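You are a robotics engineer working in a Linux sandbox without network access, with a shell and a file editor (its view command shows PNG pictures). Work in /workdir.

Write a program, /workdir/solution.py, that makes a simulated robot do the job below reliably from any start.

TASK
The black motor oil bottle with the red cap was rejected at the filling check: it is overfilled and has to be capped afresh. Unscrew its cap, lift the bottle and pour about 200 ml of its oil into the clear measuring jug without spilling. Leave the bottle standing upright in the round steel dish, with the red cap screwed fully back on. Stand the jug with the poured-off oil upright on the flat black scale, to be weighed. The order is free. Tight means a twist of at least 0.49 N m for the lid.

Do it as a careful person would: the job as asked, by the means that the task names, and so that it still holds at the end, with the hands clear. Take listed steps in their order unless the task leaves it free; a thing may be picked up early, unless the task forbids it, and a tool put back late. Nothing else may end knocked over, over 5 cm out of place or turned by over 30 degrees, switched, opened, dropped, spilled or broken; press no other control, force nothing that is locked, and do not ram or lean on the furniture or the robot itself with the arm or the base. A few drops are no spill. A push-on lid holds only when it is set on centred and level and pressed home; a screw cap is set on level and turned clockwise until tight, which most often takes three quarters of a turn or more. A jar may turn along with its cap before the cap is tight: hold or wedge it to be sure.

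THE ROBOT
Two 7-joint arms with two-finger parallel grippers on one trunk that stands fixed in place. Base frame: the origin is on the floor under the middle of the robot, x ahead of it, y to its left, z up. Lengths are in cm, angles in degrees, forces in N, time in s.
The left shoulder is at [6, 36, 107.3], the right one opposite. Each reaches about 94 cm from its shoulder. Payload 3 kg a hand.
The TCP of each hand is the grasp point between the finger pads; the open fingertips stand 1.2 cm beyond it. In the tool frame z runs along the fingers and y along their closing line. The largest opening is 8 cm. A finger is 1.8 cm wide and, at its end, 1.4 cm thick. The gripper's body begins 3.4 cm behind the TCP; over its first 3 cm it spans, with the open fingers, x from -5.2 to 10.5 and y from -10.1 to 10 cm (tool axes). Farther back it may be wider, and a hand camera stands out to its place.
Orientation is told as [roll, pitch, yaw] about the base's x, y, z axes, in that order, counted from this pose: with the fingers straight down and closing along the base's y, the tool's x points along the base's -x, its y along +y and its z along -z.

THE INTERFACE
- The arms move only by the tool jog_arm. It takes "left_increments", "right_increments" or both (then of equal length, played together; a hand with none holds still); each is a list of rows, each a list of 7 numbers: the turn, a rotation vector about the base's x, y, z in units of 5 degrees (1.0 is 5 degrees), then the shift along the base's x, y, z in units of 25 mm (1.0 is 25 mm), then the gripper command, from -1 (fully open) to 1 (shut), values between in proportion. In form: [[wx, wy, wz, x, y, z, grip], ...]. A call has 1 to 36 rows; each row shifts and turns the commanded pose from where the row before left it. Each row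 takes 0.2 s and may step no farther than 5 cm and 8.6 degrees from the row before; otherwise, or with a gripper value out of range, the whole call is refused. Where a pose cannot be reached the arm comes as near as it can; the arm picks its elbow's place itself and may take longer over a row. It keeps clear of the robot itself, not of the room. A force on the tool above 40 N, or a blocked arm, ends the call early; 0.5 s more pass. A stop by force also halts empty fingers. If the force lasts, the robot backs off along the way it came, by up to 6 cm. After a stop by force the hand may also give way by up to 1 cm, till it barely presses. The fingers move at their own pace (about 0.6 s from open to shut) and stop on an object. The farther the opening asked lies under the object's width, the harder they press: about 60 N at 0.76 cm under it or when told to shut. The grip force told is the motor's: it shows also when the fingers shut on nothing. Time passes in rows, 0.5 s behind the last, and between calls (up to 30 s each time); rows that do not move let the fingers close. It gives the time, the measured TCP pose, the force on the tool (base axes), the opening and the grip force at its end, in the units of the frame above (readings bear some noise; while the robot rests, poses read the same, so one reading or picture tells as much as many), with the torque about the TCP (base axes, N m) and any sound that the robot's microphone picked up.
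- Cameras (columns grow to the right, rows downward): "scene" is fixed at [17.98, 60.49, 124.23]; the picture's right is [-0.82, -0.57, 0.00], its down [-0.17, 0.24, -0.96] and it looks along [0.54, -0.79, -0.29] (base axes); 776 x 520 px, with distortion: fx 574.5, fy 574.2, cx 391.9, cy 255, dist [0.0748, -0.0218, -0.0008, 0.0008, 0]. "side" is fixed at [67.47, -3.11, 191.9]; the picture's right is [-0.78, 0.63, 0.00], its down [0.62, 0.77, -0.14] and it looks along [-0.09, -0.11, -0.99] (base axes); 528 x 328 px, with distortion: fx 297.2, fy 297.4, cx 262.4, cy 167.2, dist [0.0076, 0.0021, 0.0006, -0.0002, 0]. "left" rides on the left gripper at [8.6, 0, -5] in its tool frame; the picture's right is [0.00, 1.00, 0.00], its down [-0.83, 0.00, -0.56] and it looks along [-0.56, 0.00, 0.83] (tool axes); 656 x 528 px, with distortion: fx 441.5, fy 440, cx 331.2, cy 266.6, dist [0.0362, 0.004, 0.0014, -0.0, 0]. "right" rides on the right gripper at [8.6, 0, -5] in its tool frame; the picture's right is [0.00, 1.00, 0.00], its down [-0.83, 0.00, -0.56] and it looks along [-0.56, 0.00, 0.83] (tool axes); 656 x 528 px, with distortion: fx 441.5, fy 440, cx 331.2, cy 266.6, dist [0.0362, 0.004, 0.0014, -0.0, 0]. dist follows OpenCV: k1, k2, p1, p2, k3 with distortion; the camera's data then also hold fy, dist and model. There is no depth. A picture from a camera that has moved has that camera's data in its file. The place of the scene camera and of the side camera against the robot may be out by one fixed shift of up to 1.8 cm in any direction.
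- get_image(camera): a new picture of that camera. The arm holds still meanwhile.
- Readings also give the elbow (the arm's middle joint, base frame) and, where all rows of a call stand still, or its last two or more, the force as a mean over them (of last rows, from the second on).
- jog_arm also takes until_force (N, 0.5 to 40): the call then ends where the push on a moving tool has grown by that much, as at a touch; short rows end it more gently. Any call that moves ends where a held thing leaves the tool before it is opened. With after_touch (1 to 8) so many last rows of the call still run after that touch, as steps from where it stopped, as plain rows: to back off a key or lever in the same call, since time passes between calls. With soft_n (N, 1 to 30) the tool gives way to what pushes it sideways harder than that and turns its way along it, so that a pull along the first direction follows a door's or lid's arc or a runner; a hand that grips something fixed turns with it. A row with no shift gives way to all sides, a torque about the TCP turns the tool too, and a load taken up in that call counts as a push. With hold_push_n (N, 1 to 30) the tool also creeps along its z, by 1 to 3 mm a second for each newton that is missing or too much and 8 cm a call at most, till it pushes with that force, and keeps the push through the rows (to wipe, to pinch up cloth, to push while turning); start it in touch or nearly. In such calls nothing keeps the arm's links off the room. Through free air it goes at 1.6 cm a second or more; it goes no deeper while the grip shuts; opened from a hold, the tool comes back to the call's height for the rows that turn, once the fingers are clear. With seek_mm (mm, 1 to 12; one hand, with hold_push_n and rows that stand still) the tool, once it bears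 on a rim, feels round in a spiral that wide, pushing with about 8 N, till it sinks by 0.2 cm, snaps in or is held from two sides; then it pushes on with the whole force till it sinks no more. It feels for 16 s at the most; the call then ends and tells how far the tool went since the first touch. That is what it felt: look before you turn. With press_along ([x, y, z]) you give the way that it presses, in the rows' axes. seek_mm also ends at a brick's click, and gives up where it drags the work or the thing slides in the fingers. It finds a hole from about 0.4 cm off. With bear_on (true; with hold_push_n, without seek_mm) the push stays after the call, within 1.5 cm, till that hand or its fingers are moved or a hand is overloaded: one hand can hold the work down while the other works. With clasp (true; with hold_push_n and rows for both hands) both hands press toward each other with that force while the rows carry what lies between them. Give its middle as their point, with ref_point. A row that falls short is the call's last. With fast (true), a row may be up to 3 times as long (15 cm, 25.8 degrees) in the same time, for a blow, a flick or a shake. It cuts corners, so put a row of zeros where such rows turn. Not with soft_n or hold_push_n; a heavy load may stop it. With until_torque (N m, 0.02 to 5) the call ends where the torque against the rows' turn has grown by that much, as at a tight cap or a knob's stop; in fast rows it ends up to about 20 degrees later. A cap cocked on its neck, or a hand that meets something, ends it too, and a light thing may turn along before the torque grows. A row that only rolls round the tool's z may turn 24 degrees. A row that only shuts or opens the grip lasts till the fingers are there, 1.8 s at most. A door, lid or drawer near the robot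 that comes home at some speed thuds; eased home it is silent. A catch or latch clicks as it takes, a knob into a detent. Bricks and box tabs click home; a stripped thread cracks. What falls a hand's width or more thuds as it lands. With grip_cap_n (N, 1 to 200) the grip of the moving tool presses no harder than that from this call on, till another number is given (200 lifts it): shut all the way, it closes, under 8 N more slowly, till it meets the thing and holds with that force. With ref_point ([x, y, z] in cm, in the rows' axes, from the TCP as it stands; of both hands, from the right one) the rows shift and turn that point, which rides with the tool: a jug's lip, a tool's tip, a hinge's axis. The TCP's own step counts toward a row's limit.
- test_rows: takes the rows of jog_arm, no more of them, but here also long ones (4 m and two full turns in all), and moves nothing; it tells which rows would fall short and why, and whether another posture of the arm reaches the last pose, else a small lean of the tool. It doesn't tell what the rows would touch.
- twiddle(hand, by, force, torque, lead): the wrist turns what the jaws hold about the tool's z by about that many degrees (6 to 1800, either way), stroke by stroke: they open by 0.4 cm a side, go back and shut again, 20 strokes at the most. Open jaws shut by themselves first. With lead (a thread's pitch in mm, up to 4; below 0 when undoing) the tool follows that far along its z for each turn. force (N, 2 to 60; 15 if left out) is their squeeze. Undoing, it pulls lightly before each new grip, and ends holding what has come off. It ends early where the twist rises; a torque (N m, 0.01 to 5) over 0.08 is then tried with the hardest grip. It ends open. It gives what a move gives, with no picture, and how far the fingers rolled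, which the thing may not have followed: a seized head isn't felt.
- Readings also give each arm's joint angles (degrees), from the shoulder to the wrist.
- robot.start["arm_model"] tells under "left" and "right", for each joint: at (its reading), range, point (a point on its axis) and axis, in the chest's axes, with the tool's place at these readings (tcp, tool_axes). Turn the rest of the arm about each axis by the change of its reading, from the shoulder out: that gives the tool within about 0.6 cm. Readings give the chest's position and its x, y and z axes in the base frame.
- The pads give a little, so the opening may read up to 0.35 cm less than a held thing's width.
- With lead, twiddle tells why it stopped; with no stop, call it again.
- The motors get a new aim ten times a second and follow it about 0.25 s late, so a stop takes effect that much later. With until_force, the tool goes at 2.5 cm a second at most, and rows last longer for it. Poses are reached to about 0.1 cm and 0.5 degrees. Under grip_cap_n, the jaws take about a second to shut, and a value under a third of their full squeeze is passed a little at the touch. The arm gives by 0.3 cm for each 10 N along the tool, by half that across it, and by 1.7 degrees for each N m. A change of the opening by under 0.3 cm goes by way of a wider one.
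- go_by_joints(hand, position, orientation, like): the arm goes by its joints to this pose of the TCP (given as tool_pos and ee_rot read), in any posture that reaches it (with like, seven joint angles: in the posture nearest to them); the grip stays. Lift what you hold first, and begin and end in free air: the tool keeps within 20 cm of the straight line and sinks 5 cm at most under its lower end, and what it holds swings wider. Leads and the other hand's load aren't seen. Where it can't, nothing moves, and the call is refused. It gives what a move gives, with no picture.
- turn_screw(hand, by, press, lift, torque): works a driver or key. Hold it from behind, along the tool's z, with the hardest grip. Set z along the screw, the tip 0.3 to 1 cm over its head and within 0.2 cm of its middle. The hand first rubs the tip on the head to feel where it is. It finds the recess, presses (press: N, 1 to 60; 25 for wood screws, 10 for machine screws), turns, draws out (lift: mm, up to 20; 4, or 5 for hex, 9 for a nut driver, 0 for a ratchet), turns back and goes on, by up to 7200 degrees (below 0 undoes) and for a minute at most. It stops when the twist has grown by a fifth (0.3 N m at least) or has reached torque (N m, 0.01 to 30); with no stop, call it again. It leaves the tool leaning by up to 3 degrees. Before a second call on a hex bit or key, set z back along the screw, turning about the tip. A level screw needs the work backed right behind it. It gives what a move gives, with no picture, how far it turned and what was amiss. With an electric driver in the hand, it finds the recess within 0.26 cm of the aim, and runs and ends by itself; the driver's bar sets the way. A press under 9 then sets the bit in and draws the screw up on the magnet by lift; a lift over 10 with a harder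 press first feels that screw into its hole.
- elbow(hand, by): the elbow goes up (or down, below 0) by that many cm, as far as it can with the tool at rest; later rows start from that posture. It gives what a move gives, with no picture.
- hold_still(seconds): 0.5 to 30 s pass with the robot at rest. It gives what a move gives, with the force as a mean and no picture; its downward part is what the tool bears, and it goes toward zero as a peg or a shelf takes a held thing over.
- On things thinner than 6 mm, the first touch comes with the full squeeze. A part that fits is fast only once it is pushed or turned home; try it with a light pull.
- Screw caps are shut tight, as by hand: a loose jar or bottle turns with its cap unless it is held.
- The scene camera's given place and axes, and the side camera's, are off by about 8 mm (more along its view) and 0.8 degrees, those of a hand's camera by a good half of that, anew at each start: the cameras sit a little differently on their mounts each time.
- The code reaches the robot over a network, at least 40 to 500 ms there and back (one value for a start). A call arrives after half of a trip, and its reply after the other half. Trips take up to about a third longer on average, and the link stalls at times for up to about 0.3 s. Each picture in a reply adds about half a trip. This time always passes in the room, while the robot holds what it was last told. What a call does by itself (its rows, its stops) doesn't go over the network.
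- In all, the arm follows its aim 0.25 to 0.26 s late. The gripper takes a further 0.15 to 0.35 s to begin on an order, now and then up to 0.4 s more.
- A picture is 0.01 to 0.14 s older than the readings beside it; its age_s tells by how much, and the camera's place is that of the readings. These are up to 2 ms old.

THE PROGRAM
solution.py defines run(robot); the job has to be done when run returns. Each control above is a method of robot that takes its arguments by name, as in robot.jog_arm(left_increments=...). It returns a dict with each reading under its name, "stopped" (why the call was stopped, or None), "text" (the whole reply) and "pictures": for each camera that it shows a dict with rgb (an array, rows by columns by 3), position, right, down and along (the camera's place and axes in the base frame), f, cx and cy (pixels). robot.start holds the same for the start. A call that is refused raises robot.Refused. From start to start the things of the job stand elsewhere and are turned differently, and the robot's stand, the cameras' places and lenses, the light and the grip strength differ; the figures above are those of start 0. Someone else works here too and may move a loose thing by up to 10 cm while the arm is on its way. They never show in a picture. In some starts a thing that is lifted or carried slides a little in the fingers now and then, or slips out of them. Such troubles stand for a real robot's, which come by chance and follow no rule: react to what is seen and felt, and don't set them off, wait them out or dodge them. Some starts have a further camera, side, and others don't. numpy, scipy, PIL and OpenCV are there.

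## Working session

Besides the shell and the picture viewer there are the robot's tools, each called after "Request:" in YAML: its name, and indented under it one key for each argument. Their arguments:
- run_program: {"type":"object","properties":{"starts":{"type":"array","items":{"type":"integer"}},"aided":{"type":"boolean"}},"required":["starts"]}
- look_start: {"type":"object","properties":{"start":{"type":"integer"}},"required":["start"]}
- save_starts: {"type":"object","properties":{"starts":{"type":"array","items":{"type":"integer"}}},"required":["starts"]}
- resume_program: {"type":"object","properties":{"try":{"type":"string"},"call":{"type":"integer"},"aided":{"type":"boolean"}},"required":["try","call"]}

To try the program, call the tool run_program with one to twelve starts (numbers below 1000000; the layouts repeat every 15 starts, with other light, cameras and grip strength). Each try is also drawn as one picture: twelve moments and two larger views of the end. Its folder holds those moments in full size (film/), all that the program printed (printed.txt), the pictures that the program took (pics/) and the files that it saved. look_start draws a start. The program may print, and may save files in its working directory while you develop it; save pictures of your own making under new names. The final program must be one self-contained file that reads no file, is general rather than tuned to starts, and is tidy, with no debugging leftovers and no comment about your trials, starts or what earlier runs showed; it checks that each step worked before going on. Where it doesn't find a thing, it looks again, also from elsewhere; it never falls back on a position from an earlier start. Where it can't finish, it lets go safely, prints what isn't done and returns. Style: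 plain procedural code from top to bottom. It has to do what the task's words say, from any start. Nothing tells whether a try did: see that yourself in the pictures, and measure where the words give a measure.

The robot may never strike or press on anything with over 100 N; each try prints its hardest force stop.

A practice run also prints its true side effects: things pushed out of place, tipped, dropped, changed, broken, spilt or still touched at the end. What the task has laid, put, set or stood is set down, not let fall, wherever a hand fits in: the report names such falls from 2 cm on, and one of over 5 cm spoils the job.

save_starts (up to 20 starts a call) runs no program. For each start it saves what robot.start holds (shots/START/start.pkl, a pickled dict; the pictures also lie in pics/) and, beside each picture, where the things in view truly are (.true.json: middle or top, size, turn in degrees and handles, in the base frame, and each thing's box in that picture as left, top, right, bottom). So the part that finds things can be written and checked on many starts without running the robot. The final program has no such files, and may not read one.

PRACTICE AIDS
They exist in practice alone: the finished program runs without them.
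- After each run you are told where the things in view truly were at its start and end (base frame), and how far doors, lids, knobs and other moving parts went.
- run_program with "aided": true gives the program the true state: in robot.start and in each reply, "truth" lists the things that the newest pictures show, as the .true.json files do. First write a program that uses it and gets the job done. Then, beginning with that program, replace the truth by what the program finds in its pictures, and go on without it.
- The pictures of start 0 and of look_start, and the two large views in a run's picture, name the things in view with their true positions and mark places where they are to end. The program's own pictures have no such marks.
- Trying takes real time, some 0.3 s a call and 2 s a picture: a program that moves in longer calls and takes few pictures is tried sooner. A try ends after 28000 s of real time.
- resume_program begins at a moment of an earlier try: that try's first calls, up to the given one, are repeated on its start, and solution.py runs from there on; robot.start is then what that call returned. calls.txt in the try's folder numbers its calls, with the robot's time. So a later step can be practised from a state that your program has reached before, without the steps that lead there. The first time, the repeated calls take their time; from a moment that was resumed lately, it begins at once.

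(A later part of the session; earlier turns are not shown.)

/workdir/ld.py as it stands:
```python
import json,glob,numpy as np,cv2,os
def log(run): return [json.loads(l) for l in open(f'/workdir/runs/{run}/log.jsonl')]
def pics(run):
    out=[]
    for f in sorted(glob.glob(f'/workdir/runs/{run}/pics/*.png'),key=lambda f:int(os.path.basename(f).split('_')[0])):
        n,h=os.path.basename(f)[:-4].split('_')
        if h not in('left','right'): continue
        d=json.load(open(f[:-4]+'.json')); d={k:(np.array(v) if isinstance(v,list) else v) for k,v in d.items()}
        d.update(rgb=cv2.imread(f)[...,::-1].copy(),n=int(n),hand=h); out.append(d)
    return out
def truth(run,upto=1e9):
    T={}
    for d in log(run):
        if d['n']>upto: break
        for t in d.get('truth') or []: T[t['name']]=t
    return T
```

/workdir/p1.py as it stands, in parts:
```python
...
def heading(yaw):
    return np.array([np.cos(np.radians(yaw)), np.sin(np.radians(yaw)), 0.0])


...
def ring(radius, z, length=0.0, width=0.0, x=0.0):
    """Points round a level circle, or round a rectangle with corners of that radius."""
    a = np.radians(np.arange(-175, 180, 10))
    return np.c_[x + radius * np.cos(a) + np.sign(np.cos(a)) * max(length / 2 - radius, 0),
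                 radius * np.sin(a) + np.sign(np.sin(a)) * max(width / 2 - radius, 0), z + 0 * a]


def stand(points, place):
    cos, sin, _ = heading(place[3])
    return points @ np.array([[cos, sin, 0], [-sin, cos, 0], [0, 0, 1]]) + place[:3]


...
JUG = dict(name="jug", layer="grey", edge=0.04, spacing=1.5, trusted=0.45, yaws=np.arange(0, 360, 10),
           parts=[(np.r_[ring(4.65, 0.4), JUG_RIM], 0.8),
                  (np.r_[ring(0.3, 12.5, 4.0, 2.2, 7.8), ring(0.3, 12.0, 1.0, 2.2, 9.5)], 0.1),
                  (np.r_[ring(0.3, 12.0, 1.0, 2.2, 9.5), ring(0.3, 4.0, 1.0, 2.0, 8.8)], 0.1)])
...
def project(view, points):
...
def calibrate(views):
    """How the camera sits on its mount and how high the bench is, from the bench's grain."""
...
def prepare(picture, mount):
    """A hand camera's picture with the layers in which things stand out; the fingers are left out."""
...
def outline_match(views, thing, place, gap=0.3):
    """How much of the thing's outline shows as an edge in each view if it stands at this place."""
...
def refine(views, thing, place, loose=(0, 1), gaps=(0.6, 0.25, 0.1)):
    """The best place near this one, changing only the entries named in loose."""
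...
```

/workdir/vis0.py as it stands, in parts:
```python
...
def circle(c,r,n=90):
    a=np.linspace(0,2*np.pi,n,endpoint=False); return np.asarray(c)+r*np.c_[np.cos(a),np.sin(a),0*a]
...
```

```bash
cd /workdir; python - <<'E'
import ld
L=ld.log('010_start7')
p=0;pt=0
for d in L:
    t=d.get('time_s',pt)
    if d['clock']-p>12: print(d['n'],d['call'],d['args'],'real',round(d['clock']-p,1),'sim',round(t-pt,1),'t',t)
    p=d['clock'];pt=t
print(L[-1]['clock'],len(L))
E
cat mont.py; nproc
```

```text
65 twiddle {'hand': 'left', 'by': -540, 'force': 40, 'torque': 2, 'lead': -3} real 84.4 sim 36.5 t 137.4
72 jog_arm {'right_increments': 27} real 13.3 sim 6.2 t 156.8
73 jog_arm {'left_increments': 15} real 13.2 sim 3.7 t 160.5
78 jog_arm {'left_increments': 15} real 14.8 sim 3.7 t 171.8
81 hold_still {'seconds': 25} real 47.1 sim 26.9 t 199.9
83 jog_arm {'right_increments': 5} real 17.8 sim 1.7 t 203.3
87 hold_still {'seconds': 3} real 13.8 sim 3.7 t 210.3
89 hold_still {'seconds': 3} real 12.3 sim 3.7 t 214.9
91 hold_still {'seconds': 3} real 57.1 sim 3.7 t 219.5
92 jog_arm {'right_increments': 1} real 14.5 sim 0.9 t 220.4
93 hold_still {'seconds': 3} real 49.8 sim 3.7 t 224.1
94 jog_arm {'right_increments': 1} real 14.4 sim 0.9 t 225.0
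95 hold_still {'seconds': 3} real 60.7 sim 3.7 t 228.7
96 jog_arm {'right_increments': 1} real 12.6 sim 0.9 t 229.6
97 hold_still {'seconds': 5} real 76.2 sim 5.7 t 235.3
99 hold_still {'seconds': 5} real 69.2 sim 5.7 t 241.9
100 jog_arm {'right_increments': 1} real 13.7 sim 0.9 t 242.8
101 hold_still {'seconds': 5} real 75.7 sim 5.7 t 248.5
102 jog_arm {'right_increments': 1} real 15.7 sim 1.0 t 249.5
103 hold_still {'seconds': 5} real 90.2 sim 5.7 t 255.2
104 jog_arm {'right_increments': 1} real 13.2 sim 0.9 t 256.1
105 hold_still {'seconds': 5} real 88.6 sim 5.7 t 261.8
106 jog_arm {'right_increments': 1} real 14.7 sim 0.9 t 262.7
107 hold_still {'seconds': 5} real 85.1 sim 5.7 t 268.4
108 jog_arm {'right_increments': 1} real 14.2 sim 0.9 t 269.3
109 hold_still {'seconds': 5} real 91.5 sim 5.7 t 275.0
110 jog_arm {'right_increments': 1} real 13.1 sim 0.9 t 275.9
111 hold_still {'seconds': 5} real 69.8 sim 5.7 t 281.6
112 jog_arm {'right_increments': 1} real 15.4 sim 0.9 t 282.5
113 hold_still {'seconds': 5} real 70.6 sim 5.7 t 288.2
115 hold_still {'seconds': 5} real 70.8 sim 5.7 t 294.8
116 jog_arm {'right_increments': 4} real 25.8 sim 1.5 t 296.3
117 hold_still {'seconds': 1.5} real 14.3 sim 2.2 t 298.5
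118 jog_arm {'right_increments': 5} real 17.7 sim 1.7 t 300.2
120 hold_still {'seconds': 20} real 26.8 sim 20.7 t 322.6
126 jog_arm {'right_increments': 26} real 12.2 sim 5.9 t 339.6
1808.3 158
import sys,cv2,numpy as np
def mont(files,out,cols,scale=1.0,labels=None):
    ims=[cv2.imread(f) for f in files]
    ims=[cv2.resize(i,None,fx=scale,fy=scale,interpolation=cv2.INTER_AREA if scale<1 else cv2.INTER_CUBIC) for i in ims]
    h=max(i.shape[0] for i in ims);w=max(i.shape[1] for i in ims)
    rows=(len(ims)+cols-1)//cols
    M=np.zeros((rows*h,cols*w,3),np.uint8)
    for k,i in enumerate(ims):
        r,c=divmod(k,cols); M[r*h:r*h+i.shape[0],c*w:c*w+i.shape[1]]=i
        cv2.putText(M,labels[k] if labels else files[k][-34:],(c*w+3,r*h+14),0,0.45,(0,255,255),1)
    cv2.imwrite(out,M)
if __name__=='__main__':
    mont(sys.argv[4:],sys.argv[1],int(sys.argv[2]),float(sys.argv[3]))
2
```

```bash
cd /workdir; ls runs/010_start7/pics/*.png | tail -22 | tr '\n' ' '; python mont.py v/a.png 3 0.7 $(ls runs/010_start7/pics/*_left.png | tail -11 | head -11)
```

```text
runs/010_start7/pics/030_left.png runs/010_start7/pics/034_left.png runs/010_start7/pics/037_left.png runs/010_start7/pics/042_left.png runs/010_start7/pics/045_left.png runs/010_start7/pics/055_left.png runs/010_start7/pics/059_left.png runs/010_start7/pics/069_left.png runs/010_start7/pics/072_left.png runs/010_start7/pics/077_left.png runs/010_start7/pics/094_left.png runs/010_start7/pics/100_left.png runs/010_start7/pics/106_left.png runs/010_start7/pics/153_left.png runs/010_start7/pics/164_left.png runs/010_start7/pics/167_left.png runs/010_start7/pics/172_left.png runs/010_start7/pics/175_left.png runs/010_start7/pics/179_left.png runs/010_start7/pics/182_left.png runs/010_start7/pics/186_left.png runs/010_start7/pics/189_left.png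 
```

View /workdir/v/a.png

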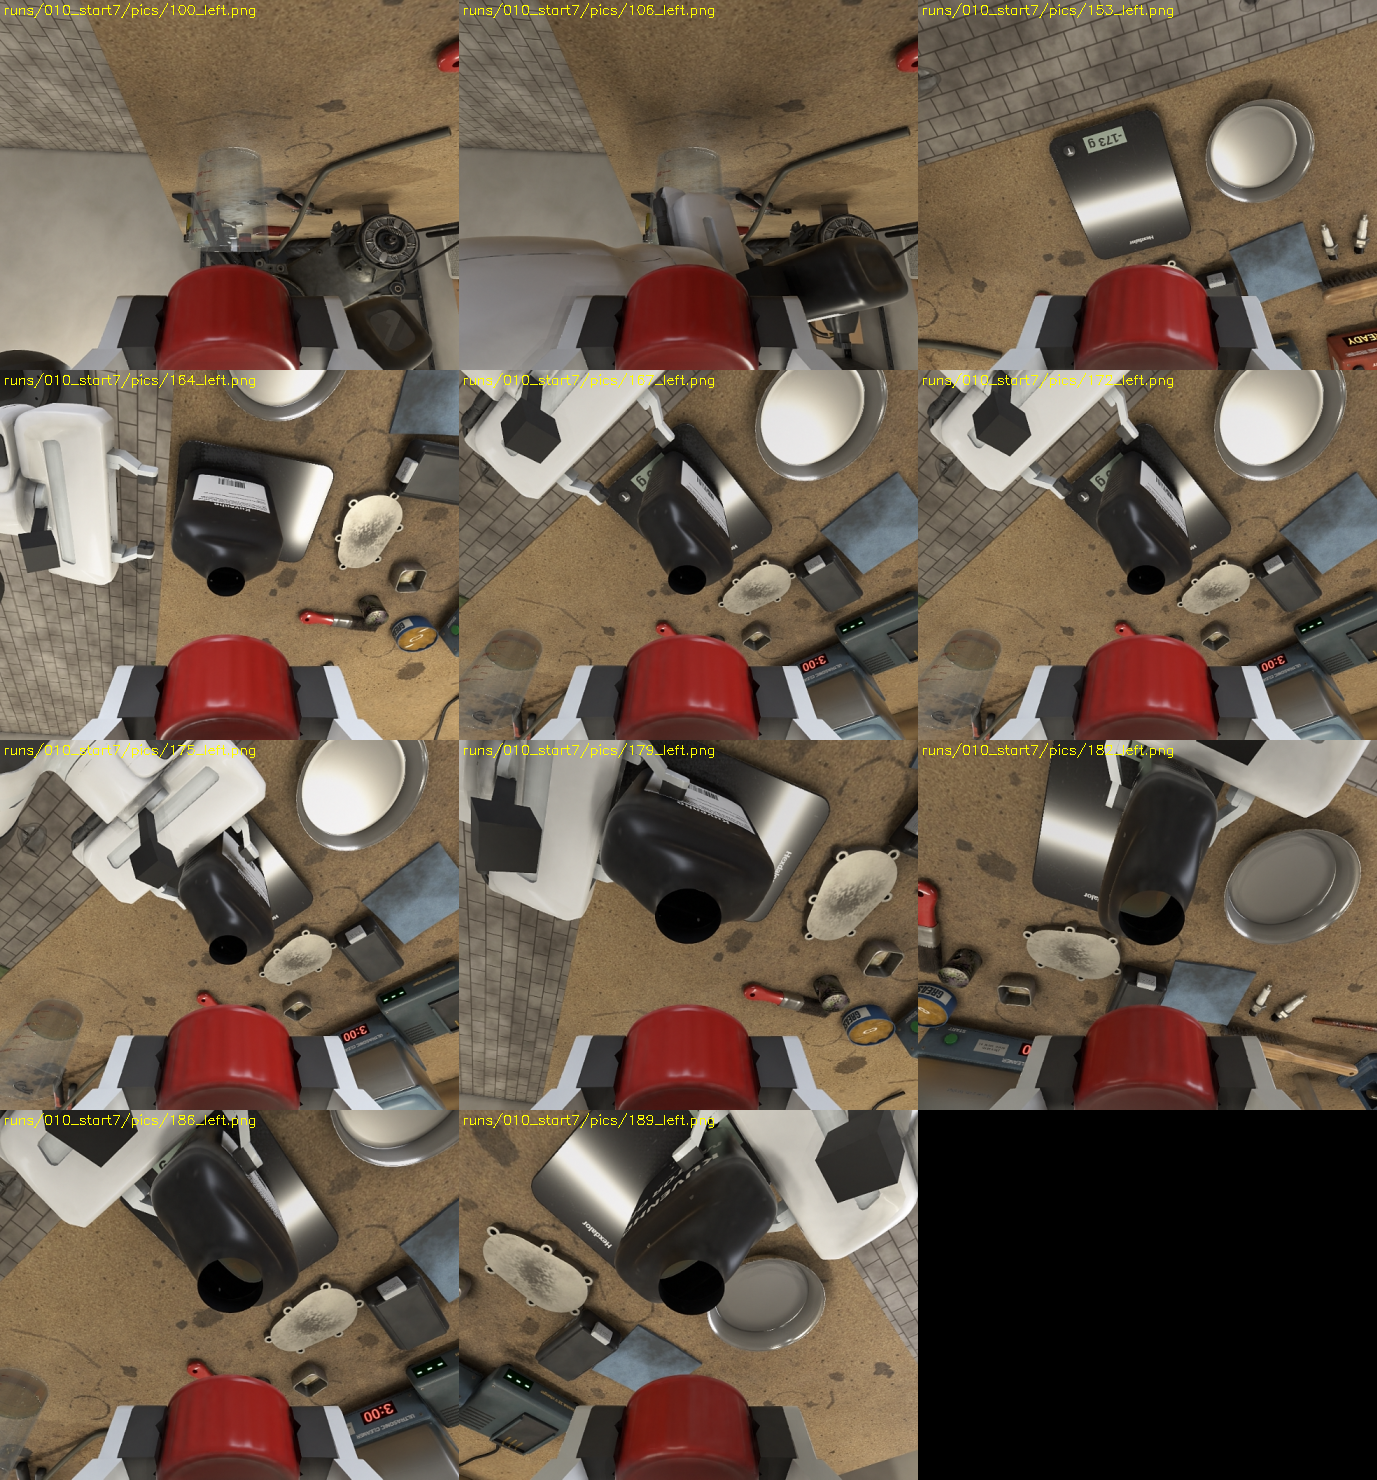

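```bash
cd /workdir
cat >> ld.py <<'E'
def setup(run,P):
    ps=[p for p in pics(run) if p['n']>0]
    M={};B={}
    for h in('right','left'):
        vs=[P.prepare(p,np.zeros(6)) for p in ps if p['hand']==h][:5]
        M[h],B[h],_=P.calibrate(vs)
    return ps,M,B
E
cat > t9.py <<'E'
import ld,p1 as P,numpy as np,cv2
np.set_printoptions(precision=2,suppress=True,linewidth=160)
for s in (7,3,9):
    run=f'010_start{s}'
    ps,M,B=ld.setup(run,P)
    T=ld.truth(run,30)['measuring jug']
    ax=np.r_[np.array(T['centre'][:2])-1.37*P.heading(T['yaw'])[:2],B['right'],T['yaw']]
    print(s,M,B,ax)
    low=[p for p in ps if p['hand']=='left' and p['along'][2]>-0.4]
    sv=[P.prepare(p,M['right']) for p in ps if p['hand']=='right'][:5]
    for name,foot in (('old',P.ring(4.65,0.4)),('z0',P.ring(4.65,0.0)),('z0b',np.r_[P.ring(4.4,0.0),P.ring(4.7,0.4)]),('z-',P.ring(4.6,-0.15))):
        J=dict(P.JUG,parts=[(np.r_[foot,P.JUG_RIM],0.8)]+P.JUG['parts'][1:])
        pl=P.refine(sv,J,ax); out=[np.r_[pl[:2]-ax[:2],P.outline_match(sv,J,pl).mean()]]
        for p in low[1:3]:
            v=P.prepare(p,M['left'])
            pl=P.refine([v],J,ax); out.append(np.r_[pl[:2]-ax[:2],P.outline_match([v],J,pl)])
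        print('  ',name,*out)
    v=P.prepare(low[1],M['left']); im=v['rgb'][...,::-1].copy()
    for q in P.project(v,P.stand(P.JUG['parts'][0][0],ax)): cv2.circle(im,tuple(int(c) for c in q),1,(0,255,0),-1)
    cv2.imwrite(f'v/j{s}.png',im[150:420,200:470])
    sc=[p for p in ps if p['hand']=='left' and p['n']>low[-1]['n']]
    cv2.imwrite(f'v/s{s}.png',sc[0]['rgb'][::-1,::-1,::-1][150:420,200:470])
E
python t9.py; python mont.py v/a.png 3 1.6 v/j7.png v/j3.png v/j9.png v/s7.png v/s3.png v/s9.png
```

```text
7 {'right': array([0.6 , 0.04, 0.29, 0.02, 0.31, 0.85]), 'left': array([ 0.52, -0.08,  0.13,  0.1 , -0.29,  0.03])} {'right': np.float64(80.16675662734433), 'left': np.float64(79.94595327332232)} [  75.47  -48.36   80.17 -124.  ]
   old [-0.09  0.08  0.61] [-0.13  1.44  0.52] [-0.09  1.47  0.44]
   z0 [-0.1   0.07  0.61] [-0.12  0.74  0.51] [-0.06  0.7   0.42]
   z0b [-0.09  0.08  0.6 ] [-0.12  0.94  0.52] [-0.09  0.94  0.43]
   z- [-0.1   0.07  0.61] [-0.11  0.5   0.48] [-0.03  0.45  0.4 ]
3 {'right': array([ 0.13, -0.03,  0.49, -0.01, -0.04,  0.53]), 'left': array([ 0.48, -0.24, -0.05,  0.25, -0.18, -0.18])} {'right': np.float64(80.00850900358249), 'left': np.float64(80.14802853070302)} [ 72.48 -16.58  80.01 -63.  ]
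   old [-0.07 -0.13  0.58] [-0.2   1.39  0.54] [-0.21  1.43  0.39]
   z0 [-0.07 -0.12  0.59] [-0.12  0.65  0.52] [-0.11  0.66  0.37]
   z0b [-0.08 -0.12  0.59] [-0.13  0.84  0.53] [-0.14  0.89  0.38]
   z- [-0.07 -0.13  0.59] [-0.1   0.45  0.5 ] [-0.09  0.52  0.35]
9 {'right': array([ 0.31,  0.02, -0.51,  0.25, -0.15,  0.14]), 'left': array([-0.36,  0.16,  0.16,  0.83, -0.21,  0.71])} {'right': np.float64(80.24980800899479), 'left': np.float64(80.22823198673923)} [ 59.16 -43.34  80.25 -11.  ]
   old [ 0.05 -0.05  0.58] [0.23 1.52 0.36] [0.27 1.52 0.37]
   z0 [ 0.04 -0.05  0.58] [0.16 0.73 0.36] [0.17 0.7  0.37]
   z0b [ 0.05 -0.06  0.58] [0.16 0.96 0.36] [0.18 1.   0.37]
   z- [ 0.04 -0.05  0.58] [0.19 0.49 0.36] [0.19 0.52 0.37]
```

View /workdir/v/a.png

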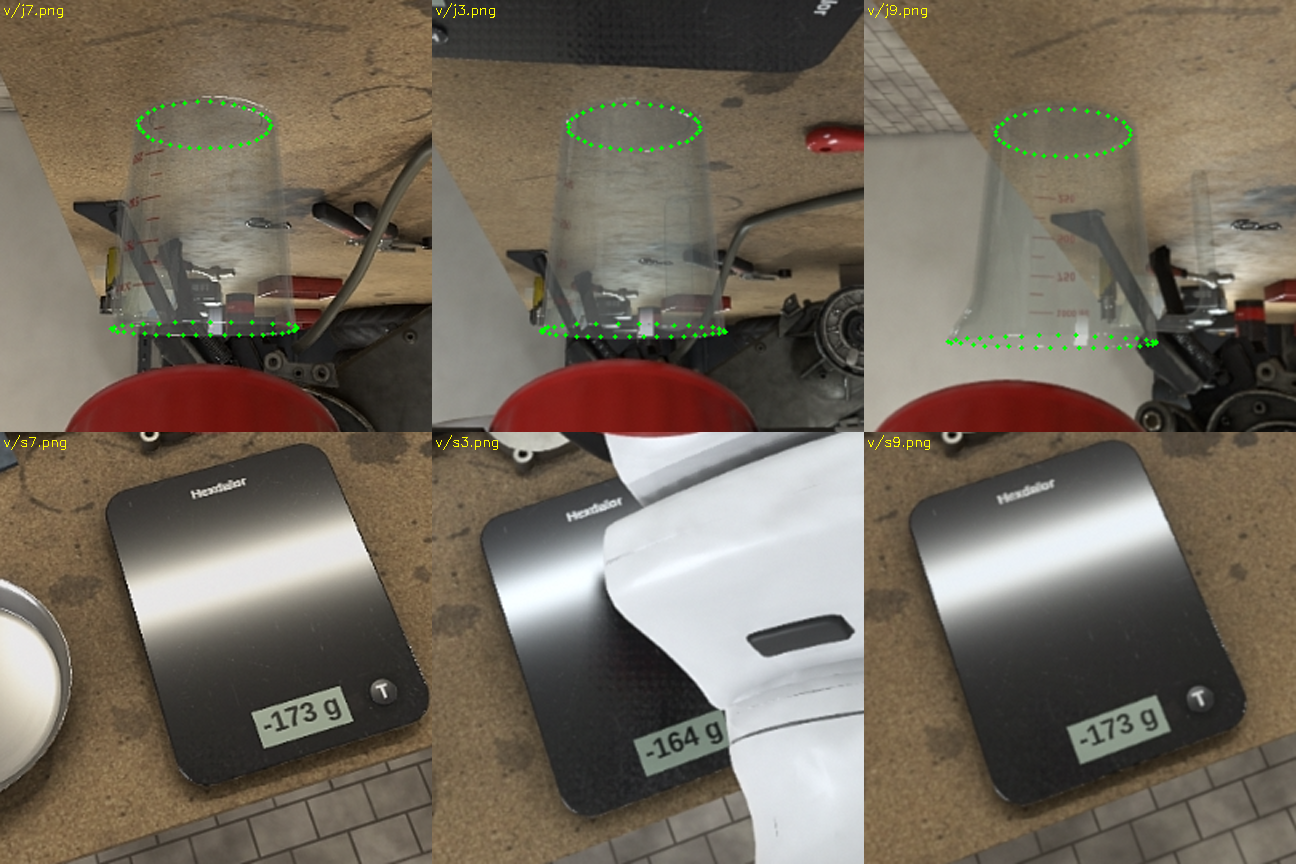

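```bash
cd /workdir; python - <<'E'
import ld
L=ld.log('010_start7')
for d in L[60:80]:
    T={t['name']:t for t in d.get('truth') or []}
    print(d['n'],d['call'],len(T),T.get('motor oil bottle',{}).get('centre'),T.get('lid',{}).get('centre'), d.get('left_opening'), d.get('left_grasp_force'), d.get('right_grasp_force'))
print(L[65].keys()); print(L[65]['extra'])
print([t for t in L[3]['truth'] if t['name'] in('lid','measuring jug','motor oil bottle')])
E
cat runs/010_start7/printed.txt
```

```text
60 jog_arm 16 [71.7, 2.2, 93.0] [71.7, 2.2, 103.4] 8.02 0.0 61.6
61 hold_still 16 [71.7, 2.2, 93.0] [71.7, 2.2, 103.4] 8.02 0.1 61.6
62 get_image 16 [71.7, 2.2, 93.0] [71.7, 2.2, 103.4] None None None
63 jog_arm 16 [71.7, 2.2, 93.0] [71.7, 2.2, 103.4] 8.02 0.1 61.7
64 jog_arm 16 [71.7, 2.2, 93.0] [71.7, 2.2, 103.4] 3.82 61.7 62.1
65 twiddle 16 [71.8, 2.1, 93.0] [71.8, 2.1, 104.3] 3.83 36.3 61.8
66 jog_arm 16 [71.7, 2.2, 93.0] [71.8, 2.2, 107.3] 3.81 61.1 60.8
67 jog_arm 16 [71.7, 2.2, 93.0] [64.7, 5.8, 116.3] 3.81 61.1 61.5
68 jog_arm 16 [71.7, 2.2, 93.0] [55.0, 32.0, 119.8] 3.81 60.9 61.4
69 jog_arm 16 [71.6, 2.2, 95.9] [55.0, 32.0, 119.8] 3.81 61.6 62.2
70 hold_still 16 [71.7, 2.2, 95.9] [55.0, 32.0, 119.8] 3.81 60.6 61.9
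71 jog_arm 12 [71.9, 2.2, 110.8] [55.0, 32.0, 119.8] 3.81 61.0 62.3
72 jog_arm 10 [83.2, -38.1, 108.4] [55.0, 32.0, 119.8] 3.81 61.4 61.7
73 jog_arm 16 [83.2, -38.1, 108.4] [72.0, -13.0, 99.6] 3.81 61.3 61.6
74 hold_still 16 [83.2, -38.2, 108.4] [72.1, -12.9, 99.6] 3.81 60.6 61.4
75 get_image 16 [83.2, -38.2, 108.4] [72.1, -12.9, 99.6] None None None
76 jog_arm 10 [83.2, -38.2, 108.4] [55.1, 31.9, 119.7] 3.81 60.9 61.8
77 jog_arm 11 [82.9, -36.7, 108.5] [55.1, 31.8, 119.7] 3.81 60.8 61.3
78 jog_arm 16 [82.9, -36.7, 108.5] [72.0, -11.6, 99.7] 3.81 61.1 61.1
79 hold_still 16 [82.9, -36.8, 108.5] [72.0, -11.6, 99.7] 3.81 61.6 61.4
dict_keys(['stopped', 'time_s', 'left_tool_pos', 'left_ee_rot', 'left_contact_force', 'left_moment', 'left_opening', 'left_grasp_force', 'left_joint angles', 'left_elbow', 'right_tool_pos', 'right_ee_rot', 'right_contact_force', 'right_moment', 'right_opening', 'right_grasp_force', 'right_joint angles', 'right_elbow', 'chest position', 'chest axes', 'fingers rolled', 'strokes', 'truth', 'call', 'n', 'clock', 'args', 'extra'])
['fingers rolled: -440.0', 'strokes: 3']
[{'name': 'motor oil bottle', 'centre': [77.0, 0.0, 92.9], 'size': [11.7, 5.8, 22.3], 'yaw': 0.0, 'tilt': 0, 'foot_top_z': [81.8, 104.1]}, {'name': 'measuring jug', 'centre': [74.7, -49.5, 87.2], 'size': [17.3, 12.0, 14.5], 'yaw': -124.0, 'tilt': 0, 'foot_top_z': [80.0, 94.5], 'handles': [[70.3, -56.2, 88.0]]}, {'name': 'lid', 'centre': [77.0, 0.0, 103.3], 'size': [4.0, 4.0, 2.2], 'yaw': 0.0, 'tilt': 0, 'foot_top_z': [102.2, 104.4]}]
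Stopped: the bottle's mouth is not to be seen. Not done: screw the cap back on, stand the bottle in the dish, stand the jug on the scale.
CLOCK 1809 383.6
```

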